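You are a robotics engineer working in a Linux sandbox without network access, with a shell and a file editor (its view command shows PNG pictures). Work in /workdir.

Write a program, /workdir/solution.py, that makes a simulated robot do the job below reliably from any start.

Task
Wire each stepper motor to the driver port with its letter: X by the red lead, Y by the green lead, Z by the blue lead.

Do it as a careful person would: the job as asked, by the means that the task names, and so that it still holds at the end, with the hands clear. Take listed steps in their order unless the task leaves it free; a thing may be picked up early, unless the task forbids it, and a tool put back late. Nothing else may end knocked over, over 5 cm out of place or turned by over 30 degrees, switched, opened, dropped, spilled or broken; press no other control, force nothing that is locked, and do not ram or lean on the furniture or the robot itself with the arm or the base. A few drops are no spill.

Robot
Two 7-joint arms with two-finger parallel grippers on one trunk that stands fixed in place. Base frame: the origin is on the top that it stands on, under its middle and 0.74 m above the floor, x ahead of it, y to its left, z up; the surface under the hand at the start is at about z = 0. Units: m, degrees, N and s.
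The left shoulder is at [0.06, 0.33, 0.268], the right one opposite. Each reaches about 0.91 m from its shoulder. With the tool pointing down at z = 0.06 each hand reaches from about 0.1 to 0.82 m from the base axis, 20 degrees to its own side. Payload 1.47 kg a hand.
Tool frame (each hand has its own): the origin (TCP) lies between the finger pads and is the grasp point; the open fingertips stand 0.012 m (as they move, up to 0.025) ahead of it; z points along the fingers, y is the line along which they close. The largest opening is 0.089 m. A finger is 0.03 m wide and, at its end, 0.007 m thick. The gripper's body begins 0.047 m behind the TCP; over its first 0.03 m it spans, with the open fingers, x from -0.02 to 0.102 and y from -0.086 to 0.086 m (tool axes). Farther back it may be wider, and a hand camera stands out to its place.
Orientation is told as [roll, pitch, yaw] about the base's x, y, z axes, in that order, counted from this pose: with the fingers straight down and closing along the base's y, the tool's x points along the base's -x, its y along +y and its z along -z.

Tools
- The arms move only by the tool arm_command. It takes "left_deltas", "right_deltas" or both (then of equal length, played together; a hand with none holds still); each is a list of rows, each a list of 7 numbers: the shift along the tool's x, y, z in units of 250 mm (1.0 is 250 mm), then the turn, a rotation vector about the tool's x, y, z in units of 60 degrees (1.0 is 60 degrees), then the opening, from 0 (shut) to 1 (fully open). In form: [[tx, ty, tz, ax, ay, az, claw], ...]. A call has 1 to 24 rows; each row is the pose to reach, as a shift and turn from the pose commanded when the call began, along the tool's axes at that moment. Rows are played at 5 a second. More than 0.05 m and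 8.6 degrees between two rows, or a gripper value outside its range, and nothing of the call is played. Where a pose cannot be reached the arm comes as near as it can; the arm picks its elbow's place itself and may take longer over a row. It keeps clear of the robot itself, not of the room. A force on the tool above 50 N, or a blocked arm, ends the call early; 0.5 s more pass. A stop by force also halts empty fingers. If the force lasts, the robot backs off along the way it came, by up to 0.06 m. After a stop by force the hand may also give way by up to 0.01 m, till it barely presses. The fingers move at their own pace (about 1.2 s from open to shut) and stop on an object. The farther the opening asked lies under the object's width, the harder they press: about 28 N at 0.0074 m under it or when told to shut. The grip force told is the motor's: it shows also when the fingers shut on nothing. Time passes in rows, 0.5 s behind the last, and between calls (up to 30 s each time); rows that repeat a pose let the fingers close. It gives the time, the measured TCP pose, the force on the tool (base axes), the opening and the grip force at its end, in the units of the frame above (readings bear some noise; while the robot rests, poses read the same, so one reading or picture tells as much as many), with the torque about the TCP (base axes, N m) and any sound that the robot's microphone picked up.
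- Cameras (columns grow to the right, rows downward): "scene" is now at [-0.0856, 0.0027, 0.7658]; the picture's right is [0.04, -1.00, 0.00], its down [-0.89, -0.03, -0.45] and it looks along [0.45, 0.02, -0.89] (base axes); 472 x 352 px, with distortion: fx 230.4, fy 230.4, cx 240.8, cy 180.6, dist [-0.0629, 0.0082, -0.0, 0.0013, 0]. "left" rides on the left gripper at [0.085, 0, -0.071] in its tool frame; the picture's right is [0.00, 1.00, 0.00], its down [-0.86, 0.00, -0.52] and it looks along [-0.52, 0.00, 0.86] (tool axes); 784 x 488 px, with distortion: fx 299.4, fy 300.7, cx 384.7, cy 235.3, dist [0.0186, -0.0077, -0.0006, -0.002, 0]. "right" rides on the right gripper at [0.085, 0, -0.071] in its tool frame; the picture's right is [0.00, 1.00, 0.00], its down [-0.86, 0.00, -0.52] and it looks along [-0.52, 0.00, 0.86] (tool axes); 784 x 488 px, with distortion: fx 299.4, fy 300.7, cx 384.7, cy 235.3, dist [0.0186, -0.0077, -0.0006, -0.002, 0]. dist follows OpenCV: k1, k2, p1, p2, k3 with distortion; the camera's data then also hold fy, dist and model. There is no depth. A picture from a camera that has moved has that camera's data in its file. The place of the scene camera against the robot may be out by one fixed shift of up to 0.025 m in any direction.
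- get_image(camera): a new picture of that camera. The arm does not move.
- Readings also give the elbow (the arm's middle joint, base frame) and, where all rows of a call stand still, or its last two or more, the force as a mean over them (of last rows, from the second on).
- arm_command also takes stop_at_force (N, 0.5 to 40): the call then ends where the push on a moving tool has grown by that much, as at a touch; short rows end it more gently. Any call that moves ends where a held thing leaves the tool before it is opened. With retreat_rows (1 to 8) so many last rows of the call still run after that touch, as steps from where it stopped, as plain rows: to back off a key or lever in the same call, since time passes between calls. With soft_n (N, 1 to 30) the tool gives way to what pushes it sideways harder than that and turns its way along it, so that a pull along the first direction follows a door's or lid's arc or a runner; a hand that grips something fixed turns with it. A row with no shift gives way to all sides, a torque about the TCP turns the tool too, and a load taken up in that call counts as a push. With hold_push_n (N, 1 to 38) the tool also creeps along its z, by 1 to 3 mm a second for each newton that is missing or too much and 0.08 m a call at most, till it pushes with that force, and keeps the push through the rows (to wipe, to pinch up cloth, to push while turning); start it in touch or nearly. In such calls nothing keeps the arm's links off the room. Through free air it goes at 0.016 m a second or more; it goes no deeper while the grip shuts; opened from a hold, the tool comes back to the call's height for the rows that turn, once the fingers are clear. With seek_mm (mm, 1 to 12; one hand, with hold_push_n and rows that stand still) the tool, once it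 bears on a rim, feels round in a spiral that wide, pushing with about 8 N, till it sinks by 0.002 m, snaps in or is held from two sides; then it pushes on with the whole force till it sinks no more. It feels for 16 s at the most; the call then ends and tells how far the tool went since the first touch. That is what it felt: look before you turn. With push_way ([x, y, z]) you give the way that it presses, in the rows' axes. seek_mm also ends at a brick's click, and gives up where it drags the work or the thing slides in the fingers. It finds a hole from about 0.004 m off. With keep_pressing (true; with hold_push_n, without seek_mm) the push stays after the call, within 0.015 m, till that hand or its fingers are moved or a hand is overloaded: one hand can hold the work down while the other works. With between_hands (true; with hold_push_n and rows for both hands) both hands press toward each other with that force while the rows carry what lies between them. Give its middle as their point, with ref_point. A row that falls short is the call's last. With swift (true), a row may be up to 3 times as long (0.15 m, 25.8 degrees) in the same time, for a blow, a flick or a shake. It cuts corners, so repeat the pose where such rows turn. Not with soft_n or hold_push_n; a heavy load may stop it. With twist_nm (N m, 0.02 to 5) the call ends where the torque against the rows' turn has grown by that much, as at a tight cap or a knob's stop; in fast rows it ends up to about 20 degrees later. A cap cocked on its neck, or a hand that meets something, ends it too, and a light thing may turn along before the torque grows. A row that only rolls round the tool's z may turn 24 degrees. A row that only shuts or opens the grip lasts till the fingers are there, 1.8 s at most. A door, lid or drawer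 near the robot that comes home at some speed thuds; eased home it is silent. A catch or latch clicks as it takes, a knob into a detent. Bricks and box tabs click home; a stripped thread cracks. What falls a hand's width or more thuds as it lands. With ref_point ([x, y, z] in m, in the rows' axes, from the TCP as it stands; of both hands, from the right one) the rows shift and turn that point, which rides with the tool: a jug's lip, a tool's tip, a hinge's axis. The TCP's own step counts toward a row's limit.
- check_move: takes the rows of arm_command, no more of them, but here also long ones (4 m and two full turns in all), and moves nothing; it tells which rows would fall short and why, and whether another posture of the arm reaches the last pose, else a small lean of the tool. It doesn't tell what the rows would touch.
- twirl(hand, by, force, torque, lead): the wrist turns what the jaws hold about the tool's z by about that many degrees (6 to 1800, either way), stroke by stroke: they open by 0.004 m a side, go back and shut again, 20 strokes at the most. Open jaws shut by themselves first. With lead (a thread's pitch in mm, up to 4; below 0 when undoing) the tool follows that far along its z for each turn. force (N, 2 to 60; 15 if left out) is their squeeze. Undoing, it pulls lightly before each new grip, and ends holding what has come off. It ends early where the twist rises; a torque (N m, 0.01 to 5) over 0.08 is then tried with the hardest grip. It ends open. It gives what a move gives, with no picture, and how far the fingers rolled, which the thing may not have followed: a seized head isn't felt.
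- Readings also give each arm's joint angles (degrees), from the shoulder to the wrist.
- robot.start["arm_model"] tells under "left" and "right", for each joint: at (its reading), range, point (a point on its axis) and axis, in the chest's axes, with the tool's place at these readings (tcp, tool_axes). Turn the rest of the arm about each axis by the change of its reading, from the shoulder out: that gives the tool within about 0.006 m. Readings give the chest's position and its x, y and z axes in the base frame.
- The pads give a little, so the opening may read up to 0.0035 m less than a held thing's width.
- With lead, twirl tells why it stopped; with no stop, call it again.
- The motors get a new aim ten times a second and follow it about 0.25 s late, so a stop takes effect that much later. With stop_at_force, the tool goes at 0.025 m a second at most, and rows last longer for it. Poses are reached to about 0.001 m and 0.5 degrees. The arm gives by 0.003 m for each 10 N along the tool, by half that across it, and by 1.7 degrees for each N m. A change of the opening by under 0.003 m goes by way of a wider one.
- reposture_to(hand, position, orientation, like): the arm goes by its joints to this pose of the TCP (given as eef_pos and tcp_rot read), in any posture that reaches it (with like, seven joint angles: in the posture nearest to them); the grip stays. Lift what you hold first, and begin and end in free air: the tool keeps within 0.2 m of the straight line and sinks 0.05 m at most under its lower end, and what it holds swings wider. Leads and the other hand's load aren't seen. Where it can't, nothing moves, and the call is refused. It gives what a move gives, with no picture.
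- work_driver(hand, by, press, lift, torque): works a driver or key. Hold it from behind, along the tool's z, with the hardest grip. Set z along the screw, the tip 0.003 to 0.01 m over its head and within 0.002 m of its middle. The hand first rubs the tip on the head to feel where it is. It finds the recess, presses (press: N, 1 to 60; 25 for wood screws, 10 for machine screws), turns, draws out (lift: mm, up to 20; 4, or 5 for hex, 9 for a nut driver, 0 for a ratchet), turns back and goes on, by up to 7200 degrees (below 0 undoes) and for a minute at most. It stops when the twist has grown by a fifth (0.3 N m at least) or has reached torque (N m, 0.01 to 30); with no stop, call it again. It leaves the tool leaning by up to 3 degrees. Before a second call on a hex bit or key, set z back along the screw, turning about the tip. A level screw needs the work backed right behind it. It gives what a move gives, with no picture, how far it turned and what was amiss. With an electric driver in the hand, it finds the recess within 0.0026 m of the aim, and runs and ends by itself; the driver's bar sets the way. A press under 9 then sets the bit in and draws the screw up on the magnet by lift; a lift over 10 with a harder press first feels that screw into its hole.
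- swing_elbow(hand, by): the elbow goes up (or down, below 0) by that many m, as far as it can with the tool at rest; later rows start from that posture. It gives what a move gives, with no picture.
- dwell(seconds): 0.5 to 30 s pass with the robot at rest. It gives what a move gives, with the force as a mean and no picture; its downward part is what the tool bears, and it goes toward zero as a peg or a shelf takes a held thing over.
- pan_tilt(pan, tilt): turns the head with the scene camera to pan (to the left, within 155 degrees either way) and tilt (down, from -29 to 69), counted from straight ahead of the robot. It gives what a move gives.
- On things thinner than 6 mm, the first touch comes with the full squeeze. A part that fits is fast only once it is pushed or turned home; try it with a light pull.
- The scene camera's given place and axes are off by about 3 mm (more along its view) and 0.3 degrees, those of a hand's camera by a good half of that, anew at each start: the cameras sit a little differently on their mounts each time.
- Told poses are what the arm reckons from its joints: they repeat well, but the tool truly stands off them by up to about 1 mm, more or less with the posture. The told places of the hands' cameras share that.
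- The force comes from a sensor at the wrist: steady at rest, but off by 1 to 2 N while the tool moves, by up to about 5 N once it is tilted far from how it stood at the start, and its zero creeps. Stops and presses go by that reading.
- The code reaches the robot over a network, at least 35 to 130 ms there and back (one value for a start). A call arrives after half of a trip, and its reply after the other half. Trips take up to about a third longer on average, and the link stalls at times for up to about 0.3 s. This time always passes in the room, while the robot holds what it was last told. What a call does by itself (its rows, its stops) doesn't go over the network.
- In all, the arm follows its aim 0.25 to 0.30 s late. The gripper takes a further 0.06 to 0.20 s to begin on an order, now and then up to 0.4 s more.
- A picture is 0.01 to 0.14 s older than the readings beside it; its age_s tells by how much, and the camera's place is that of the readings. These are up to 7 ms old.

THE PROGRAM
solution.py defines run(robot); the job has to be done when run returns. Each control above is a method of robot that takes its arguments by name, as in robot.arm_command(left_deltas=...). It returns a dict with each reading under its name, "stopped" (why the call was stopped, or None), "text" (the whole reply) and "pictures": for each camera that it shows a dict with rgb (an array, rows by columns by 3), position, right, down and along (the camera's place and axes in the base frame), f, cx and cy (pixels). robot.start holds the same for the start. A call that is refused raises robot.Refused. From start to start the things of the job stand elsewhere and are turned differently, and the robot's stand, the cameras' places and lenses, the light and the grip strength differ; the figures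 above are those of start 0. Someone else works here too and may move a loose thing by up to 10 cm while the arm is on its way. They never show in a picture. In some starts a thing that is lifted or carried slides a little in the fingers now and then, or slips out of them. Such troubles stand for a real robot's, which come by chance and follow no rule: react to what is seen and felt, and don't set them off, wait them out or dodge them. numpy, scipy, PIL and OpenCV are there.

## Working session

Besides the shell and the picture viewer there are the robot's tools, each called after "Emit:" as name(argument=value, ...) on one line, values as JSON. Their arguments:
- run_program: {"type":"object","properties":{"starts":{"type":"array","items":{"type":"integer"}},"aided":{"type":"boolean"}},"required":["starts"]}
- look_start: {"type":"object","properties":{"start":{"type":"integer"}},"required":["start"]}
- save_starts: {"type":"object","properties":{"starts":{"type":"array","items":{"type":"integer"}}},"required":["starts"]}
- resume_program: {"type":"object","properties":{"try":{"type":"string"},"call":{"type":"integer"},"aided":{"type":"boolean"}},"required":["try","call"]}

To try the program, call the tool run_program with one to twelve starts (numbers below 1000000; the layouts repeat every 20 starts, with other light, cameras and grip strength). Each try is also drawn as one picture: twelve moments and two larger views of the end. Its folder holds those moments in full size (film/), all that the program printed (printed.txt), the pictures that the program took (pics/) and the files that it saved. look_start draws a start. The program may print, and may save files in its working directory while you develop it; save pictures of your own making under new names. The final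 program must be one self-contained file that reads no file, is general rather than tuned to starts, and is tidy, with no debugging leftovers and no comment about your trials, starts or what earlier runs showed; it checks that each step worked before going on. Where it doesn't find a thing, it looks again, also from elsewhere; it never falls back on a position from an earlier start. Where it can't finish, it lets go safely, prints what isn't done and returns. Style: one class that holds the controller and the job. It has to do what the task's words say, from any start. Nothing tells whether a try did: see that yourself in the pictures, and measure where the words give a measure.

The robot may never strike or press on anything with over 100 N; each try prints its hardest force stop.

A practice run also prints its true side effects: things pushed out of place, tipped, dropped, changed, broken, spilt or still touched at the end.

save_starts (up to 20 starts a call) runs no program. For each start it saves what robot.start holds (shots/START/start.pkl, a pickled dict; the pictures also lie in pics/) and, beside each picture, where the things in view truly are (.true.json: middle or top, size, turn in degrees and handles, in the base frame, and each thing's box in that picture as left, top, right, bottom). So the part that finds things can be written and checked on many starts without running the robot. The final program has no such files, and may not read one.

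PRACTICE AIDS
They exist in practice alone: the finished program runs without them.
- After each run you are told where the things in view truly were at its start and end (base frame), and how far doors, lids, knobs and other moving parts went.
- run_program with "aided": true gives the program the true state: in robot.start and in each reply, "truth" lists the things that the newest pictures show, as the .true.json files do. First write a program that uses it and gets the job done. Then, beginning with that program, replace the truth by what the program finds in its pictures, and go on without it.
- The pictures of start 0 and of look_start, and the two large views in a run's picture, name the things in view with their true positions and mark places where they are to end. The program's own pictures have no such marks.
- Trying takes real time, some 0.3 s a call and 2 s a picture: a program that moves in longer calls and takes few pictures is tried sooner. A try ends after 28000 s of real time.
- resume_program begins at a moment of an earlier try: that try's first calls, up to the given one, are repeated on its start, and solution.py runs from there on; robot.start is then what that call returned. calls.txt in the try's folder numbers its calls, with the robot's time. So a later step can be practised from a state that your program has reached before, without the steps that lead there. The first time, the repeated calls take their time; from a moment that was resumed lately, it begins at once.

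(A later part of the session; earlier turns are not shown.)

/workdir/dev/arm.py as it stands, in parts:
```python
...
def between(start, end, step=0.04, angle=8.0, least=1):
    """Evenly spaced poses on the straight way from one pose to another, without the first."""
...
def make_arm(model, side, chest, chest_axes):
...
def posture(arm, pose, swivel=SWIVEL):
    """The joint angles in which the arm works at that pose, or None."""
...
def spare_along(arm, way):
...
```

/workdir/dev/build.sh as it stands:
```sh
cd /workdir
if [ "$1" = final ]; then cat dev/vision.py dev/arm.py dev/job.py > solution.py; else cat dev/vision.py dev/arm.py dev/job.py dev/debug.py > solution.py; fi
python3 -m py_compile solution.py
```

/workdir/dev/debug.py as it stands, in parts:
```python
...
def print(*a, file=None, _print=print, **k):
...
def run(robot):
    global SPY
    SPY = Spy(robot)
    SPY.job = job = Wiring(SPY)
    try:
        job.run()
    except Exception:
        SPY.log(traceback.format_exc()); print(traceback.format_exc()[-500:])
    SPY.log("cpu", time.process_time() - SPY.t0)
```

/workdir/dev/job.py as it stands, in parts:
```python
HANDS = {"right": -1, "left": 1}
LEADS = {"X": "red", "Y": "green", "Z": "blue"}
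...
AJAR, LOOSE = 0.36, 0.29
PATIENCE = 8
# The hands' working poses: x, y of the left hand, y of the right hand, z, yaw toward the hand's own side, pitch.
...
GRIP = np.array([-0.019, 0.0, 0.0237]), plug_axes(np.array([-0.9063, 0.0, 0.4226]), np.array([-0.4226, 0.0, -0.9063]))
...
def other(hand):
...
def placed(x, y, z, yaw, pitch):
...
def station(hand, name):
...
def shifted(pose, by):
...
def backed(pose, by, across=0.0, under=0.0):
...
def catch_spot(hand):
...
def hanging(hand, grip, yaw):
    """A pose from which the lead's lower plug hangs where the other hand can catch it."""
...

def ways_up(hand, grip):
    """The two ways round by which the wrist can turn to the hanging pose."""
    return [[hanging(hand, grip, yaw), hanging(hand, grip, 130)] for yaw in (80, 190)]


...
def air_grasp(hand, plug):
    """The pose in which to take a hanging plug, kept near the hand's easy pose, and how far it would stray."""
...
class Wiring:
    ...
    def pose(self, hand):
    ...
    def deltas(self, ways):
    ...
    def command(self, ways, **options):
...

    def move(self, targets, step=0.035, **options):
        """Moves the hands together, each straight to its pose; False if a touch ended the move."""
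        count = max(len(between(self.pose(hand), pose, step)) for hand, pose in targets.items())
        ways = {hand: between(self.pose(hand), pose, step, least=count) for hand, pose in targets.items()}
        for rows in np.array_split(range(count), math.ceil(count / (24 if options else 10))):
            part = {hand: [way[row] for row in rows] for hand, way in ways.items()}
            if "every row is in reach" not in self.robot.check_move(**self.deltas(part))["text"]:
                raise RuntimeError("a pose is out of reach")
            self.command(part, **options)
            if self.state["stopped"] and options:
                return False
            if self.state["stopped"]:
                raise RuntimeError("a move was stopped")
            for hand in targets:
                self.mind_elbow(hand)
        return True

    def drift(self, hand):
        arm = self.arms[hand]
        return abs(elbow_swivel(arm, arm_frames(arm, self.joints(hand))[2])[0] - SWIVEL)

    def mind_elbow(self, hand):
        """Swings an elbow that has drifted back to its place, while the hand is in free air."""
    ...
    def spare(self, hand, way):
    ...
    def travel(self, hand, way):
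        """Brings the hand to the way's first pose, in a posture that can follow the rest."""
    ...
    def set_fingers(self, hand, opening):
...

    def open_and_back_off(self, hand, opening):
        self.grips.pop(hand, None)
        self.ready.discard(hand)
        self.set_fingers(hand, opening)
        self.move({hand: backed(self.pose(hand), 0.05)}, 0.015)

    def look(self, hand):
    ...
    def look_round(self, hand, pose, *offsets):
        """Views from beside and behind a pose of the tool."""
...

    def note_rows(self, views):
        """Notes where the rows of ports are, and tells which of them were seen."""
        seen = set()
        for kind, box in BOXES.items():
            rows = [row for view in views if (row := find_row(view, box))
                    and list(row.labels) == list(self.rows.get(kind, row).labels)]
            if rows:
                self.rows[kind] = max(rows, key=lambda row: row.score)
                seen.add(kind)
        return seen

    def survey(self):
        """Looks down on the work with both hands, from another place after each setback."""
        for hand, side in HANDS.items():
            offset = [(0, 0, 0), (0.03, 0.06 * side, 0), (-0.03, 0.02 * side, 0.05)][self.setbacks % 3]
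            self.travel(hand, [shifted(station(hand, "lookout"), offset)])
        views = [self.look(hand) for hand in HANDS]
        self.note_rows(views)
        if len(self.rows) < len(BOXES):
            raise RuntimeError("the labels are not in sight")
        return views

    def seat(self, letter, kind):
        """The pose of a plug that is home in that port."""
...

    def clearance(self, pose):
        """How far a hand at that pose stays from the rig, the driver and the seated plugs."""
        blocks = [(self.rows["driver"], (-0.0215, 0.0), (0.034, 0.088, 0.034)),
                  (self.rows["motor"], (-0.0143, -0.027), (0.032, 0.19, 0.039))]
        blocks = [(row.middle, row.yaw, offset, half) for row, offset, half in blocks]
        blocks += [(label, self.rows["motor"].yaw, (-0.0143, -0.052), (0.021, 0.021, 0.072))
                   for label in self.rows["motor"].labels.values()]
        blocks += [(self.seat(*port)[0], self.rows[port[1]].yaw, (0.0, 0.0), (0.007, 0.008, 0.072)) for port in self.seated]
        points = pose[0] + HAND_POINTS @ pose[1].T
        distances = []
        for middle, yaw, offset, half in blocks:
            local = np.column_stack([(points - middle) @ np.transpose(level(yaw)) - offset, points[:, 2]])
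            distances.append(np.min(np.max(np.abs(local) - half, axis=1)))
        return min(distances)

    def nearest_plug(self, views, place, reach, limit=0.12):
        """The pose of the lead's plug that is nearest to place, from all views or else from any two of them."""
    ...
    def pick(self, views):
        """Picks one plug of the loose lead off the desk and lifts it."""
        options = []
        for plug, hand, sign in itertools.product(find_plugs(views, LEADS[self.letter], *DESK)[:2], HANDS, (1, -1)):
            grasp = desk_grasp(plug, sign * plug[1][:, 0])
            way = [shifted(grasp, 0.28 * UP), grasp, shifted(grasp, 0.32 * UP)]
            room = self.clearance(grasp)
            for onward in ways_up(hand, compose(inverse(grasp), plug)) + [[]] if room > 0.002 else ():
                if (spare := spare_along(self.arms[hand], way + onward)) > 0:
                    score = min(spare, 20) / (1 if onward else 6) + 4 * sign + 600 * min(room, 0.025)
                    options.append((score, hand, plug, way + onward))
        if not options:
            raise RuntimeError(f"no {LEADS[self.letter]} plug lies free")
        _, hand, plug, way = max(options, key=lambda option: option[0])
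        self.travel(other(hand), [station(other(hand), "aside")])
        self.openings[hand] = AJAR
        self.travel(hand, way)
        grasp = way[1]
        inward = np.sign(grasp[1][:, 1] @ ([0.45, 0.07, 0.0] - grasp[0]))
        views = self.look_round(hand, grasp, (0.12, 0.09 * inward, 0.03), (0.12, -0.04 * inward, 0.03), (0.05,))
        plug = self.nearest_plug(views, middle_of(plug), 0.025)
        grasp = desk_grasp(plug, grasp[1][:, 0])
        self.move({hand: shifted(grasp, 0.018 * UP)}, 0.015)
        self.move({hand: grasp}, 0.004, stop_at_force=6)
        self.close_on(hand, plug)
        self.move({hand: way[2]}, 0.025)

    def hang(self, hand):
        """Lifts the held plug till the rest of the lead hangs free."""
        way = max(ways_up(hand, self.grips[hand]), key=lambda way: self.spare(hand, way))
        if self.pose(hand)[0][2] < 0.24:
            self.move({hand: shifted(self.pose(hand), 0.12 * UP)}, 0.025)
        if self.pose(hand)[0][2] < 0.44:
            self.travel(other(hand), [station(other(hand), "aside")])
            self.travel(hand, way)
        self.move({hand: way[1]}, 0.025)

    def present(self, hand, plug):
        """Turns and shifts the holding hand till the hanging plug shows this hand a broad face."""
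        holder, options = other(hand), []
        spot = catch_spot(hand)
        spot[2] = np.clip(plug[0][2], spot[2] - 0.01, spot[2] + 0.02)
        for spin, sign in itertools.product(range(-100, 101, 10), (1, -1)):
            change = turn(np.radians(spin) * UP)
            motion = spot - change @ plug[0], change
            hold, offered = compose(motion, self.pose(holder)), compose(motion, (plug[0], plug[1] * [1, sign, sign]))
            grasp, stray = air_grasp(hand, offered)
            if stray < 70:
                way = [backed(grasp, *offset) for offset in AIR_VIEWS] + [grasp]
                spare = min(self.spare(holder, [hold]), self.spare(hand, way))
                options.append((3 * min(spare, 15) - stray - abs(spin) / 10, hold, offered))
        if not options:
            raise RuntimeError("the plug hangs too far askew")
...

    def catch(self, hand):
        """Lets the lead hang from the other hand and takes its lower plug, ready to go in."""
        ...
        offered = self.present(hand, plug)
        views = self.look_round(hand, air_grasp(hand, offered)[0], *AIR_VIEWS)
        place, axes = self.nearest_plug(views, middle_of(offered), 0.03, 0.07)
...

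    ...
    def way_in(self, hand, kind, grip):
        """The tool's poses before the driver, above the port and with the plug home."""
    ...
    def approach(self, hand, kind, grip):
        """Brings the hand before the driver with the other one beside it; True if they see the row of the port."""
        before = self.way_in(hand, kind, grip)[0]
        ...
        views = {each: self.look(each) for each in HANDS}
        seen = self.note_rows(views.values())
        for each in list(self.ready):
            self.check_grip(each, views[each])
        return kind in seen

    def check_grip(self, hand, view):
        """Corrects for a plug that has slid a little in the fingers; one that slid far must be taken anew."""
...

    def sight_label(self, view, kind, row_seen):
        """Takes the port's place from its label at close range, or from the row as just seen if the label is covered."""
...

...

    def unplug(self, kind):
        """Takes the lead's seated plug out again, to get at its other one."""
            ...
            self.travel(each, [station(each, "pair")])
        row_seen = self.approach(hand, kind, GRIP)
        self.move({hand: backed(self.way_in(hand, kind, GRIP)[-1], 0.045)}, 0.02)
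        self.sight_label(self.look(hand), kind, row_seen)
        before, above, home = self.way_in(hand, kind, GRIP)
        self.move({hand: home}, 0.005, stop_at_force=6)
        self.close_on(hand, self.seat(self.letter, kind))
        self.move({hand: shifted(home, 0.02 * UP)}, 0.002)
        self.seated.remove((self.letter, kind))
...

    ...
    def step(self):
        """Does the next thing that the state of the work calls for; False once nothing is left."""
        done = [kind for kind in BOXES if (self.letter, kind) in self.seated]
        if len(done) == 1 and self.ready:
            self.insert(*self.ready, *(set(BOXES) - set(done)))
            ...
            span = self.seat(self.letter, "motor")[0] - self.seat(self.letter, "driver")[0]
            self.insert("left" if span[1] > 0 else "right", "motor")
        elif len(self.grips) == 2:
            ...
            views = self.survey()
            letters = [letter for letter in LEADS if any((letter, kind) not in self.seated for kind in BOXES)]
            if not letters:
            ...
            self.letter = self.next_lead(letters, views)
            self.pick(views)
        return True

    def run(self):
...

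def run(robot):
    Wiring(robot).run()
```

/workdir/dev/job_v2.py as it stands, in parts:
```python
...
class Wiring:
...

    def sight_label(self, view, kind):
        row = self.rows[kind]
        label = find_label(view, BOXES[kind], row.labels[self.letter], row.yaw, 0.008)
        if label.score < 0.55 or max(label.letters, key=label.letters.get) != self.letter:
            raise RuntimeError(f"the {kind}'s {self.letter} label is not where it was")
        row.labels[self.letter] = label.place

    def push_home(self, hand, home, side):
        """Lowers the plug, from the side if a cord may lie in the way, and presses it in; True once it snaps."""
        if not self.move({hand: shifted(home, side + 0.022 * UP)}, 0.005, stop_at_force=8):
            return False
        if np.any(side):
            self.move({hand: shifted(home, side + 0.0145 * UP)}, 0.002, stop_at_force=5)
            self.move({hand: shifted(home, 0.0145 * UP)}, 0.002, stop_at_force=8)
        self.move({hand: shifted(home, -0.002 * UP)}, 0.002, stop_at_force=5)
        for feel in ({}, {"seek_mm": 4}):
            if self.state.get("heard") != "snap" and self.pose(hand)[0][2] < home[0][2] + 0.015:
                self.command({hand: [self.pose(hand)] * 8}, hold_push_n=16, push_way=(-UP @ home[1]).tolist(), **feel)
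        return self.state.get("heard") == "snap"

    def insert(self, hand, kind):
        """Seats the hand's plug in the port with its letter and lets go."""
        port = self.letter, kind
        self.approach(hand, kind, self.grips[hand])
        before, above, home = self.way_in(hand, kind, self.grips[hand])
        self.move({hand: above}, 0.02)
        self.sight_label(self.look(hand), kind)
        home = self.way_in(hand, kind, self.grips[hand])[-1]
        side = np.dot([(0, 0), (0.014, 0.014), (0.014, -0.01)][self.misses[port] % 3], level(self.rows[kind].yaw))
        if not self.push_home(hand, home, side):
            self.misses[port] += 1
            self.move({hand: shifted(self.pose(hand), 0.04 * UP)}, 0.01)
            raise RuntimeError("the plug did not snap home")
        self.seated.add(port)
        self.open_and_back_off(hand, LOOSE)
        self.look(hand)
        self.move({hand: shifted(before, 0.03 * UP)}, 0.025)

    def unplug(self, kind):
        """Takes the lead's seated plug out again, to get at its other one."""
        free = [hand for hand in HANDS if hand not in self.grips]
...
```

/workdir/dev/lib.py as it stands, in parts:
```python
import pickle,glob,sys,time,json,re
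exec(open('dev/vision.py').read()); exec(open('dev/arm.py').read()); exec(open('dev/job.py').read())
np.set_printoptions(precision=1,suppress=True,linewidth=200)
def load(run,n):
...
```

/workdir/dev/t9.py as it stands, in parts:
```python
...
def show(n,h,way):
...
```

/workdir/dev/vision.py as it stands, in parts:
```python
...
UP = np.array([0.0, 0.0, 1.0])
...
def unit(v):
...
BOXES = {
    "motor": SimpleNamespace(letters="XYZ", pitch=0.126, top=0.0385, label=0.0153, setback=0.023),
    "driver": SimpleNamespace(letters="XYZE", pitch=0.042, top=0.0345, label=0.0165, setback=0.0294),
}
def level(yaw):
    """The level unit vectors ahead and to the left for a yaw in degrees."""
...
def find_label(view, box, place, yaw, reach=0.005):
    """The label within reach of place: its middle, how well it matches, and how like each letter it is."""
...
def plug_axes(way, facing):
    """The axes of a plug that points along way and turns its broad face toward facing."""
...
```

View /workdir/view/a.png

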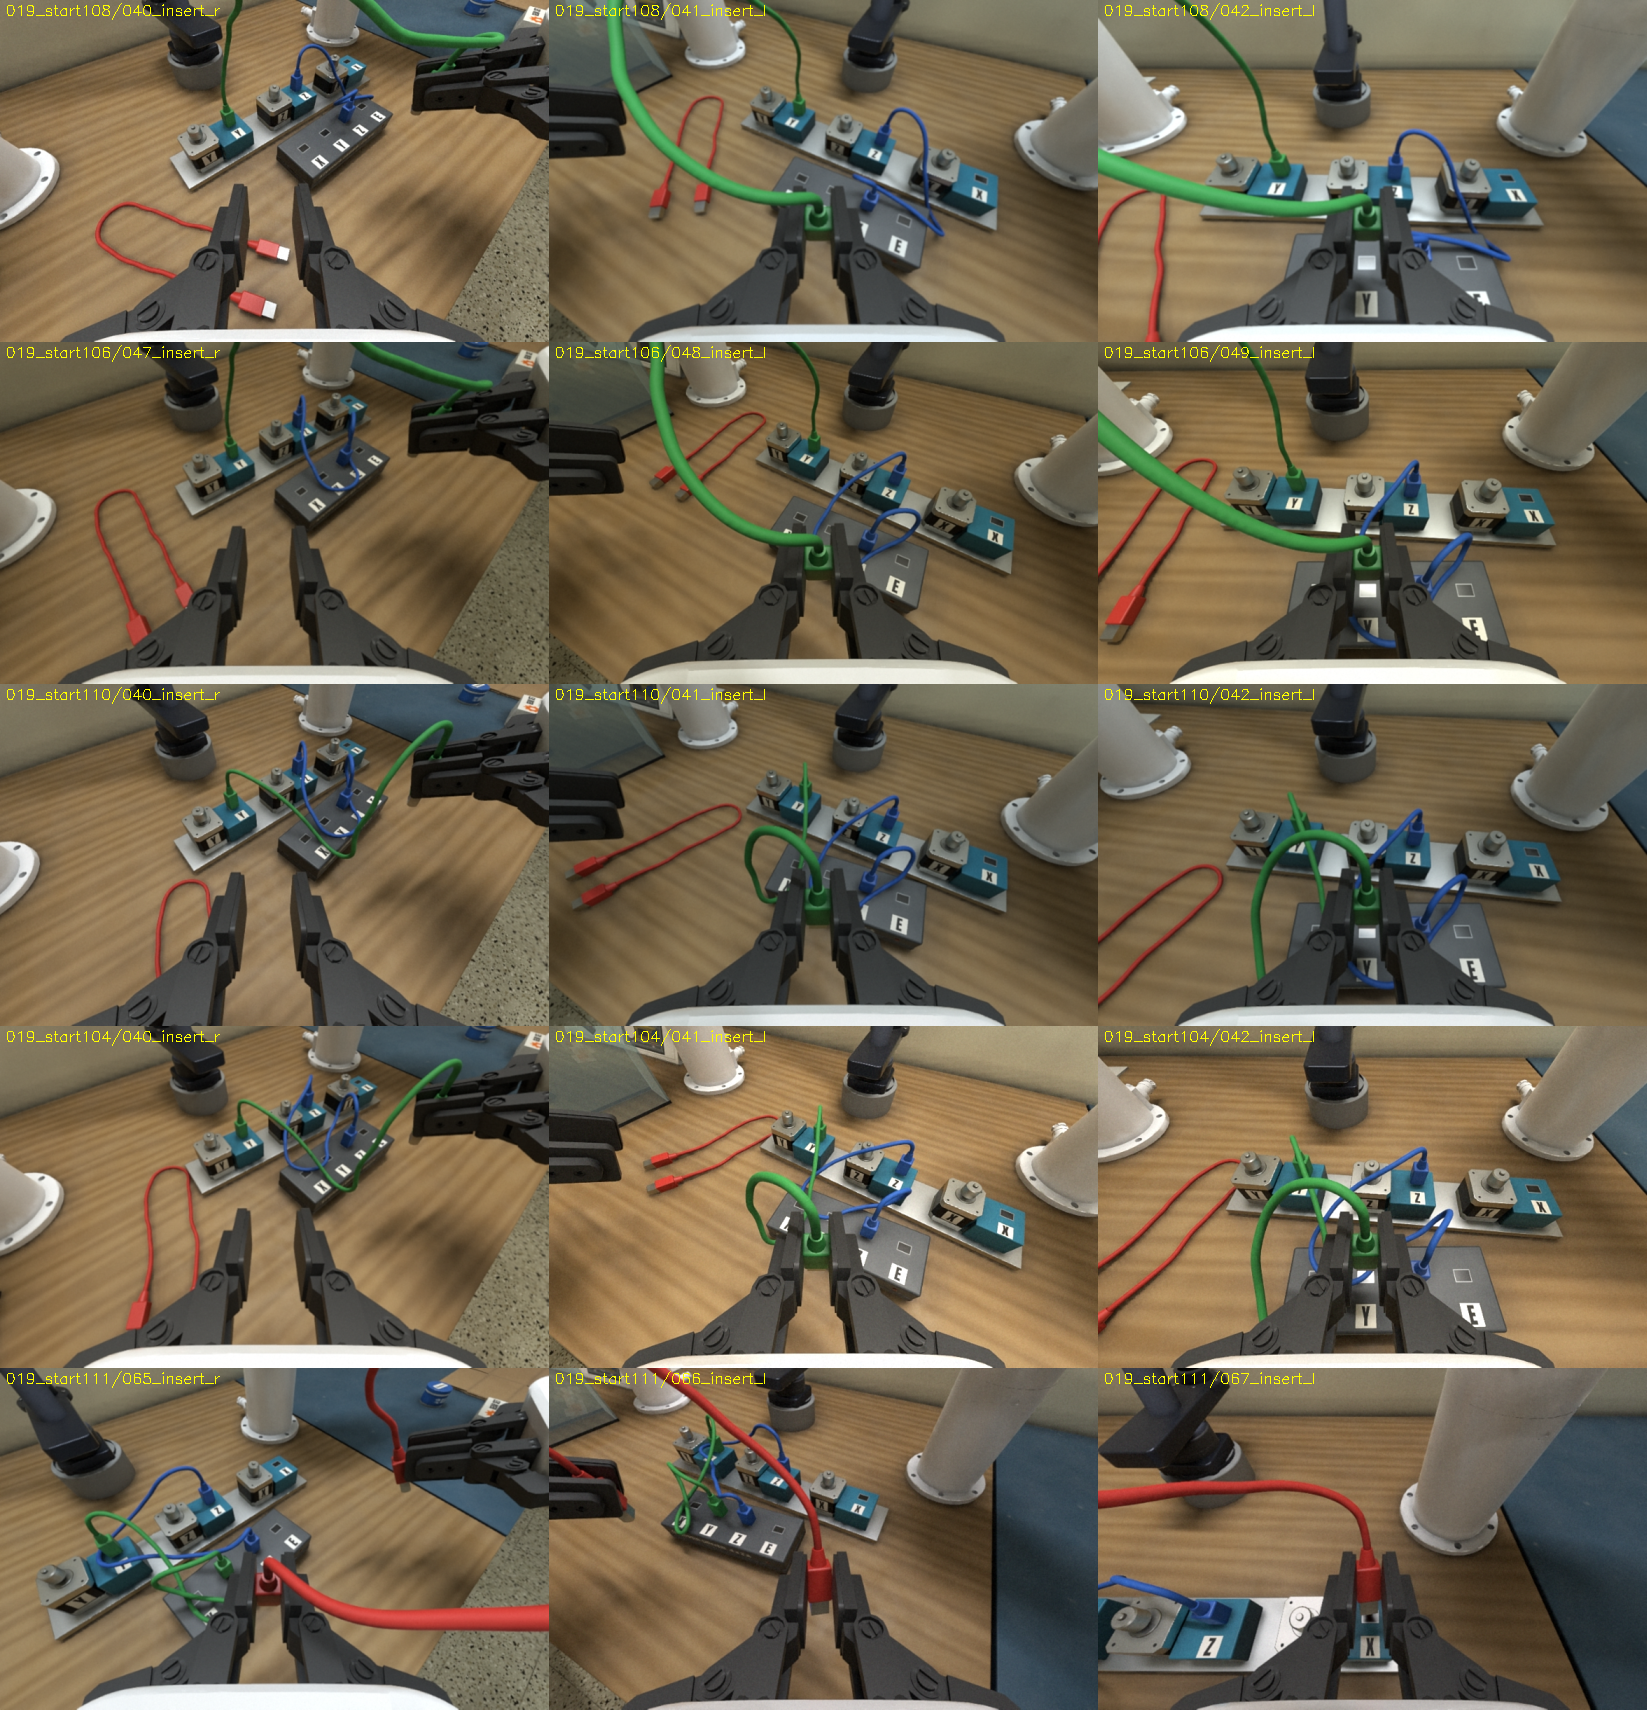

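```bash
cd /workdir; cp dev/job.py dev/job_v3.py; python3 - <<'E'
s=open('dev/job.py').read()
def rep(a,b,n=1):
    global s
    assert s.count(a)>=1,a
    if n==1: assert s.count(a)==1,a
    s=s.replace(a,b)
rep('PATIENCE = 8','PATIENCE = 16')
rep('''def ways_up(hand, grip):
    """The two ways round by which the wrist can turn to the hanging pose."""
    return [[hanging(hand, grip, yaw), hanging(hand, grip, 130)] for yaw in (80, 190)]
''','''def ways_up(hand, grip, end=130):
    """The two ways round by which the wrist can turn to the hanging pose."""
    return [[hanging(hand, grip, yaw), hanging(hand, grip, end)] for yaw in (80, 190)]
''')
a=s.index('    def move(self'); b=s.index('    def drift(self')
s=s[:a]+'''    def move(self, targets, step=0.035, touch=None):
        """Moves the hands together, each straight to its pose; False if a touch of that force ended the move."""
        tethered = len(self.grips) + len(self.done(self.letter)) > 1 and self.grips.keys() & targets
        guard = {"stop_at_force": touch or 7} if touch or tethered else {}
        count = max(len(between(self.pose(hand), pose, step)) for hand, pose in targets.items())
        ways = {hand: between(self.pose(hand), pose, step, least=count) for hand, pose in targets.items()}
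        for rows in np.array_split(range(count), math.ceil(count / (24 if touch else 10))):
            part = {hand: [way[row] for row in rows] for hand, way in ways.items()}
            if "every row is in reach" not in self.robot.check_move(**self.deltas(part))["text"]:
                raise RuntimeError("a pose is out of reach")
            self.command(part, **guard)
            if self.state["stopped"] and touch:
                return False
            if self.state["stopped"]:
                if len(self.grips) == 2:
                    self.let_go(min(HANDS, key=lambda hand: self.pose(hand)[0][2]), 0.6)
                raise RuntimeError("a move was stopped")
            for hand in targets:
                self.mind_elbow(hand)
        return True

'''+s[b:]
rep('''    def open_and_back_off(self, hand, opening):
        self.grips.pop(hand, None)
        self.ready.discard(hand)
        self.set_fingers(hand, opening)
''','''    def let_go(self, hand, opening):
        self.grips.pop(hand, None)
        self.ready.discard(hand)
        self.set_fingers(hand, opening)

    def open_and_back_off(self, hand, opening):
        self.let_go(hand, opening)
''')
rep('''    def note_rows(self, views):
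        """Notes where the rows of ports are, and tells which of them were seen."""
        seen = set()
''','''    def note_rows(self, views):
        """Notes where the rows of ports are now, as far as they show."""
''')
rep('''                seen.add(kind)
        return seen
''','')
rep('''            offset = [(0, 0, 0), (0.03, 0.06 * side, 0), (-0.03, 0.02 * side, 0.05)][self.setbacks % 3]
''','''            offset = self.vary((0, 0, 0), (0.03, 0.06 * side, 0), (-0.03, 0.02 * side, 0.05))
''')
rep('''    def survey(self):''','''    def vary(self, *choices):
        """Another one of the choices after each setback."""
        return choices[self.setbacks % len(choices)]

    def survey(self):''')
rep('''    def clearance(self, pose):''','''    def done(self, letter):
        return [kind for kind in BOXES if (letter, kind) in self.seated]

    def clearance(self, pose):''')
rep('''        self.move({hand: grasp}, 0.004, stop_at_force=6)''','''        self.move({hand: grasp}, 0.004, touch=6)''')
rep('''        way = max(ways_up(hand, self.grips[hand]), key=lambda way: self.spare(hand, way))''',
'''        way = max(ways_up(hand, self.grips[hand], self.vary(130, 165, 100)), key=lambda way: self.spare(hand, way))''')
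rep('''                options.append((3 * min(spare, 15) - stray - abs(spin) / 10, hold, offered))''',
'''                steep = max(-grasp[1][2, 2] - 0.5, 0)
                options.append((3 * min(spare, 15) - stray - abs(spin) / 10 - 150 * steep, hold, offered))''')
a=s.index('    def catch(self'); b=s.index('        views = self.look_round(hand, air_grasp(')
s=s[:a]+'''    def straighten(self, hand, plug):
        """Pinches the bent cord just above a plug that hangs askew."""
        aside = unit(plug[1][:, 0] * [1, 1, 0])
        bend = plug[0] - 0.034 * plug[1][:, 0] - 0.017 * aside, plug_axes(-UP, np.cross(aside, UP))
        pinch = backed(air_grasp(hand, self.present(hand, bend))[0], -0.007)
        self.openings[hand] = 0.55
        self.move({hand: backed(pinch, 0.06)}, 0.025)
        self.move({hand: pinch}, 0.015)
        self.set_fingers(hand, 0.0)
        self.open_and_back_off(hand, AJAR)

    def hanging_plug(self, hand):
        """The pose of the lead's lower plug, once it hangs fairly straight."""
        watch = station(hand, "watch")
        for limit in (22, 26, 32):
            views = self.look_round(hand, watch, (0.0, 0.06), (0.0, -0.06))
            plug = self.nearest_plug(views, catch_spot(hand), np.array([0.15, 0.15, 0.1]))
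            self.move({hand: watch}, 0.025)
            if -plug[1][2, 0] > np.cos(np.radians(limit)):
                return plug
            self.straighten(hand, plug)
        raise RuntimeError("the plug keeps hanging askew")

    def catch(self, hand):
        """Lets the lead hang from the other hand and takes its lower plug, ready to go in."""
        holder, watch = other(hand), station(hand, "watch")
        self.openings[hand] = AJAR
        self.hang(holder)
        self.travel(hand, [shifted(watch, [0.0, 0.1 * HANDS[hand], 0.05]), watch, station(hand, "catch"), station(hand, "pair")])
        offered = self.present(hand, self.hanging_plug(hand))
'''+s[b:]
rep('''        """Brings the hand before the driver with the other one beside it; True if they see the row of the port."""''',
'''        """Brings the hand before the driver with the other one beside it, and looks at the ports and the grips."""''')
rep('''        seen = self.note_rows(views.values())''','''        self.note_rows(views.values())''')
rep('''        return kind in seen
''','')
a=s.index('    def sight_label(self'); b=s.index('    def unplug(self')
s=s[:a]+'''    def sight_label(self, view, kind):
        """Takes the port's place from its label at close range, unless a cord covers that."""
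        row = self.rows[kind]
        label = find_label(view, BOXES[kind], row.labels[self.letter], row.yaw, 0.008)
        if label.score > 0.7 and max(label.letters, key=label.letters.get) == self.letter:
            row.labels[self.letter] = label.place
        elif label.score > 0.85:
            raise RuntimeError(f"the {kind}'s {self.letter} label is not where it was")

    def lay_slack(self, hand):
        """Swings the plug round behind the rig, so that the cord's slack comes to lie clear of the free ports."""
        x, y, _ = self.seat(self.letter, "motor")[0]
        for ahead, z, pitch in ((0.04, 0.29, 30), (-0.05, 0.22, 15), (-0.05, 0.15, 15), (0.07, 0.15, 45)):
            self.move({hand: placed(x + ahead, y + 0.075 * HANDS[hand], z, 15 * HANDS[hand], pitch)}, 0.025)

    def push_home(self, hand, home, sweep):
        """Lowers the plug, sweeps its tip across the port if a cord may lie there, and presses; True once it snaps."""
        if not self.move({hand: shifted(home, sweep + 0.022 * UP)}, 0.005, touch=8):
            return False
        for share in (1, -0.6, 0) if np.any(sweep) else ():
            self.move({hand: shifted(home, share * sweep + 0.0145 * UP)}, 0.003, touch=5)
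        self.move({hand: shifted(home, -0.002 * UP)}, 0.002, touch=5)
        for feel in ({}, {"seek_mm": 4}):
            if self.state.get("heard") != "snap" and self.pose(hand)[0][2] < home[0][2] + 0.015:
                self.command({hand: [self.pose(hand)] * 8}, hold_push_n=16, push_way=(-UP @ home[1]).tolist(), **feel)
        return self.state.get("heard") == "snap"

    def insert(self, hand, kind):
        """Seats the hand's plug in the port with its letter and lets go."""
        port = self.letter, kind
        self.approach(hand, kind, self.grips[hand])
        if kind == "driver" and len(self.seated) < 2 * len(LEADS) - 1:
            self.lay_slack(hand)
        before, above, home = self.way_in(hand, kind, self.grips[hand])
        self.move({hand: above}, 0.02)
        view = self.look(hand)
        self.check_grip(hand, view)
        self.sight_label(view, kind)
        home = self.way_in(hand, kind, self.grips[hand])[-1]
        sweep = np.dot([(0, 0), (0.02, 0.012), (0.02, -0.012)][self.misses[port] % 3], level(self.rows[kind].yaw))
        if not self.push_home(hand, home, sweep):
            self.misses[port] += 1
            if self.misses[port] % 3 == 0:
                self.ready.discard(hand)
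            self.move({hand: shifted(self.pose(hand), 0.04 * UP)}, 0.004, touch=15)
            raise RuntimeError("the plug did not snap home")
        self.seated.add(port)
        self.open_and_back_off(hand, LOOSE)
        self.move({hand: shifted(before, 0.03 * UP)}, 0.025)

'''+s[b:]
rep('''        row_seen = self.approach(hand, kind, GRIP)''','''        self.approach(hand, kind, GRIP)''')
rep('''self.sight_label(self.look(hand), kind, row_seen)''','''self.sight_label(self.look(hand), kind)''')
rep('''        self.move({hand: home}, 0.005, stop_at_force=6)''','''        self.move({hand: home}, 0.005, touch=6)''')
rep('''        self.move({hand: shifted(home, 0.02 * UP)}, 0.002)''','''        self.move({hand: shifted(home, 0.02 * UP)}, 0.002, touch=25)''')
rep('''        done = [kind for kind in BOXES if (self.letter, kind) in self.seated]
        if len(done)''','''        done = self.done(self.letter)
        if len(done)''')
rep('''            letters = [letter for letter in LEADS if any((letter, kind) not in self.seated for kind in BOXES)]''',
'''            letters = [letter for letter in LEADS if len(self.done(letter)) < len(BOXES)]''')
rep('''            self.pick(views)
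        return True''','''            if not self.done(self.letter):
                self.pick(views)
        return True''')
open('dev/job.py','w').write(s)
d=open('dev/debug.py').read()
d=d.replace('job.run()\n','PATIENCE_DEV()\n        job.run()\n').replace('def run(robot):','def PATIENCE_DEV():\n    globals()["PATIENCE"] = 7\n\n\ndef run(robot):')
open('dev/debug.py','w').write(d)
E
sh dev/build.sh; cat > dev/t24.py <<'E'
exec(open('dev/lib.py').read())
st=pickle.load(open(sorted(glob.glob('shots/*/start.pkl'))[0],'rb'))
chest=np.array(st["chest position"]), np.array(st["chest axes"])
arms={h:make_arm(st['arm_model'][h],s,*chest) for h,s in HANDS.items()}
for h,ym in (('left',-0.04),('left',0.09),('right',0.09),('right',0.22)):
    way=[placed(0.375,ym+0.1*HANDS[h],0.15,25*HANDS[h],65)]+[placed(0.19+a,ym+0.075*HANDS[h],z,15*HANDS[h],p) for a,z,p in ((0.04, 0.29, 30), (-0.05, 0.22, 15), (-0.05, 0.15, 15), (0.07, 0.15, 45))]
    print(h,ym,spare_along(arms[h],way),[np.int32(posture(arms[h],p)) for p in way[1:4]])
print(arms['left'].limits)
E
python3 dev/t24.py
```

```text
left -0.04 27.237379095949763 [array([-61,  41, 120, 126,  -5,  81, -95], dtype=int32), array([-57,  48, 131, 146, -21,  69, -73], dtype=int32), array([-53,  47, 119, 153, -29,  58, -71], dtype=int32)]
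left 0.09 10.074040345552191 [array([ -96,   47,  136,  136,   -2,   93, -111], dtype=int32), array([-96,  66, 152, 160, -10,  83, -92], dtype=int32), array([-97,  65, 143, 170, -18,  73, -92], dtype=int32)]
right 0.09 35.667625333999126 [array([-46,  39, 111, 120,  -6,  79, -92], dtype=int32), array([-43,  44, 121, 139, -24,  66, -69], dtype=int32), array([-37,  44, 109, 145, -32,  56, -67], dtype=int32)]
right 0.22 38.890276420108606 [array([ -7,  39,  86,  98,  -9,  77, -85], dtype=int32), array([ -4,  40,  93, 114, -28,  66, -65], dtype=int32), array([  0,  42,  84, 120, -33,  57, -64], dtype=int32)]
[[-175. -116. -175.   -3. -175.  -95. -175.]
 [ 175.  118.  175.  181.  175.  178.  175.]]
```

```bash
cd /workdir; python3 - <<'E'
s=open('dev/job.py').read()
s=s.replace('((0.04, 0.29, 30), (-0.05, 0.22, 15), (-0.05, 0.15, 15), (0.07, 0.15, 45))','((0.04, 0.29, 30), (-0.05, 0.22, 22), (-0.05, 0.15, 22), (0.07, 0.15, 50))')
s=s.replace('z, 15 * HANDS[hand], pitch)','z, 0, pitch)').replace('"left" if span[1] > 0 else "right"','"left" if span[1] > -0.055 else "right"')
open('dev/job.py','w').write(s)
E
sh dev/build.sh
```

```text
(no output)
```

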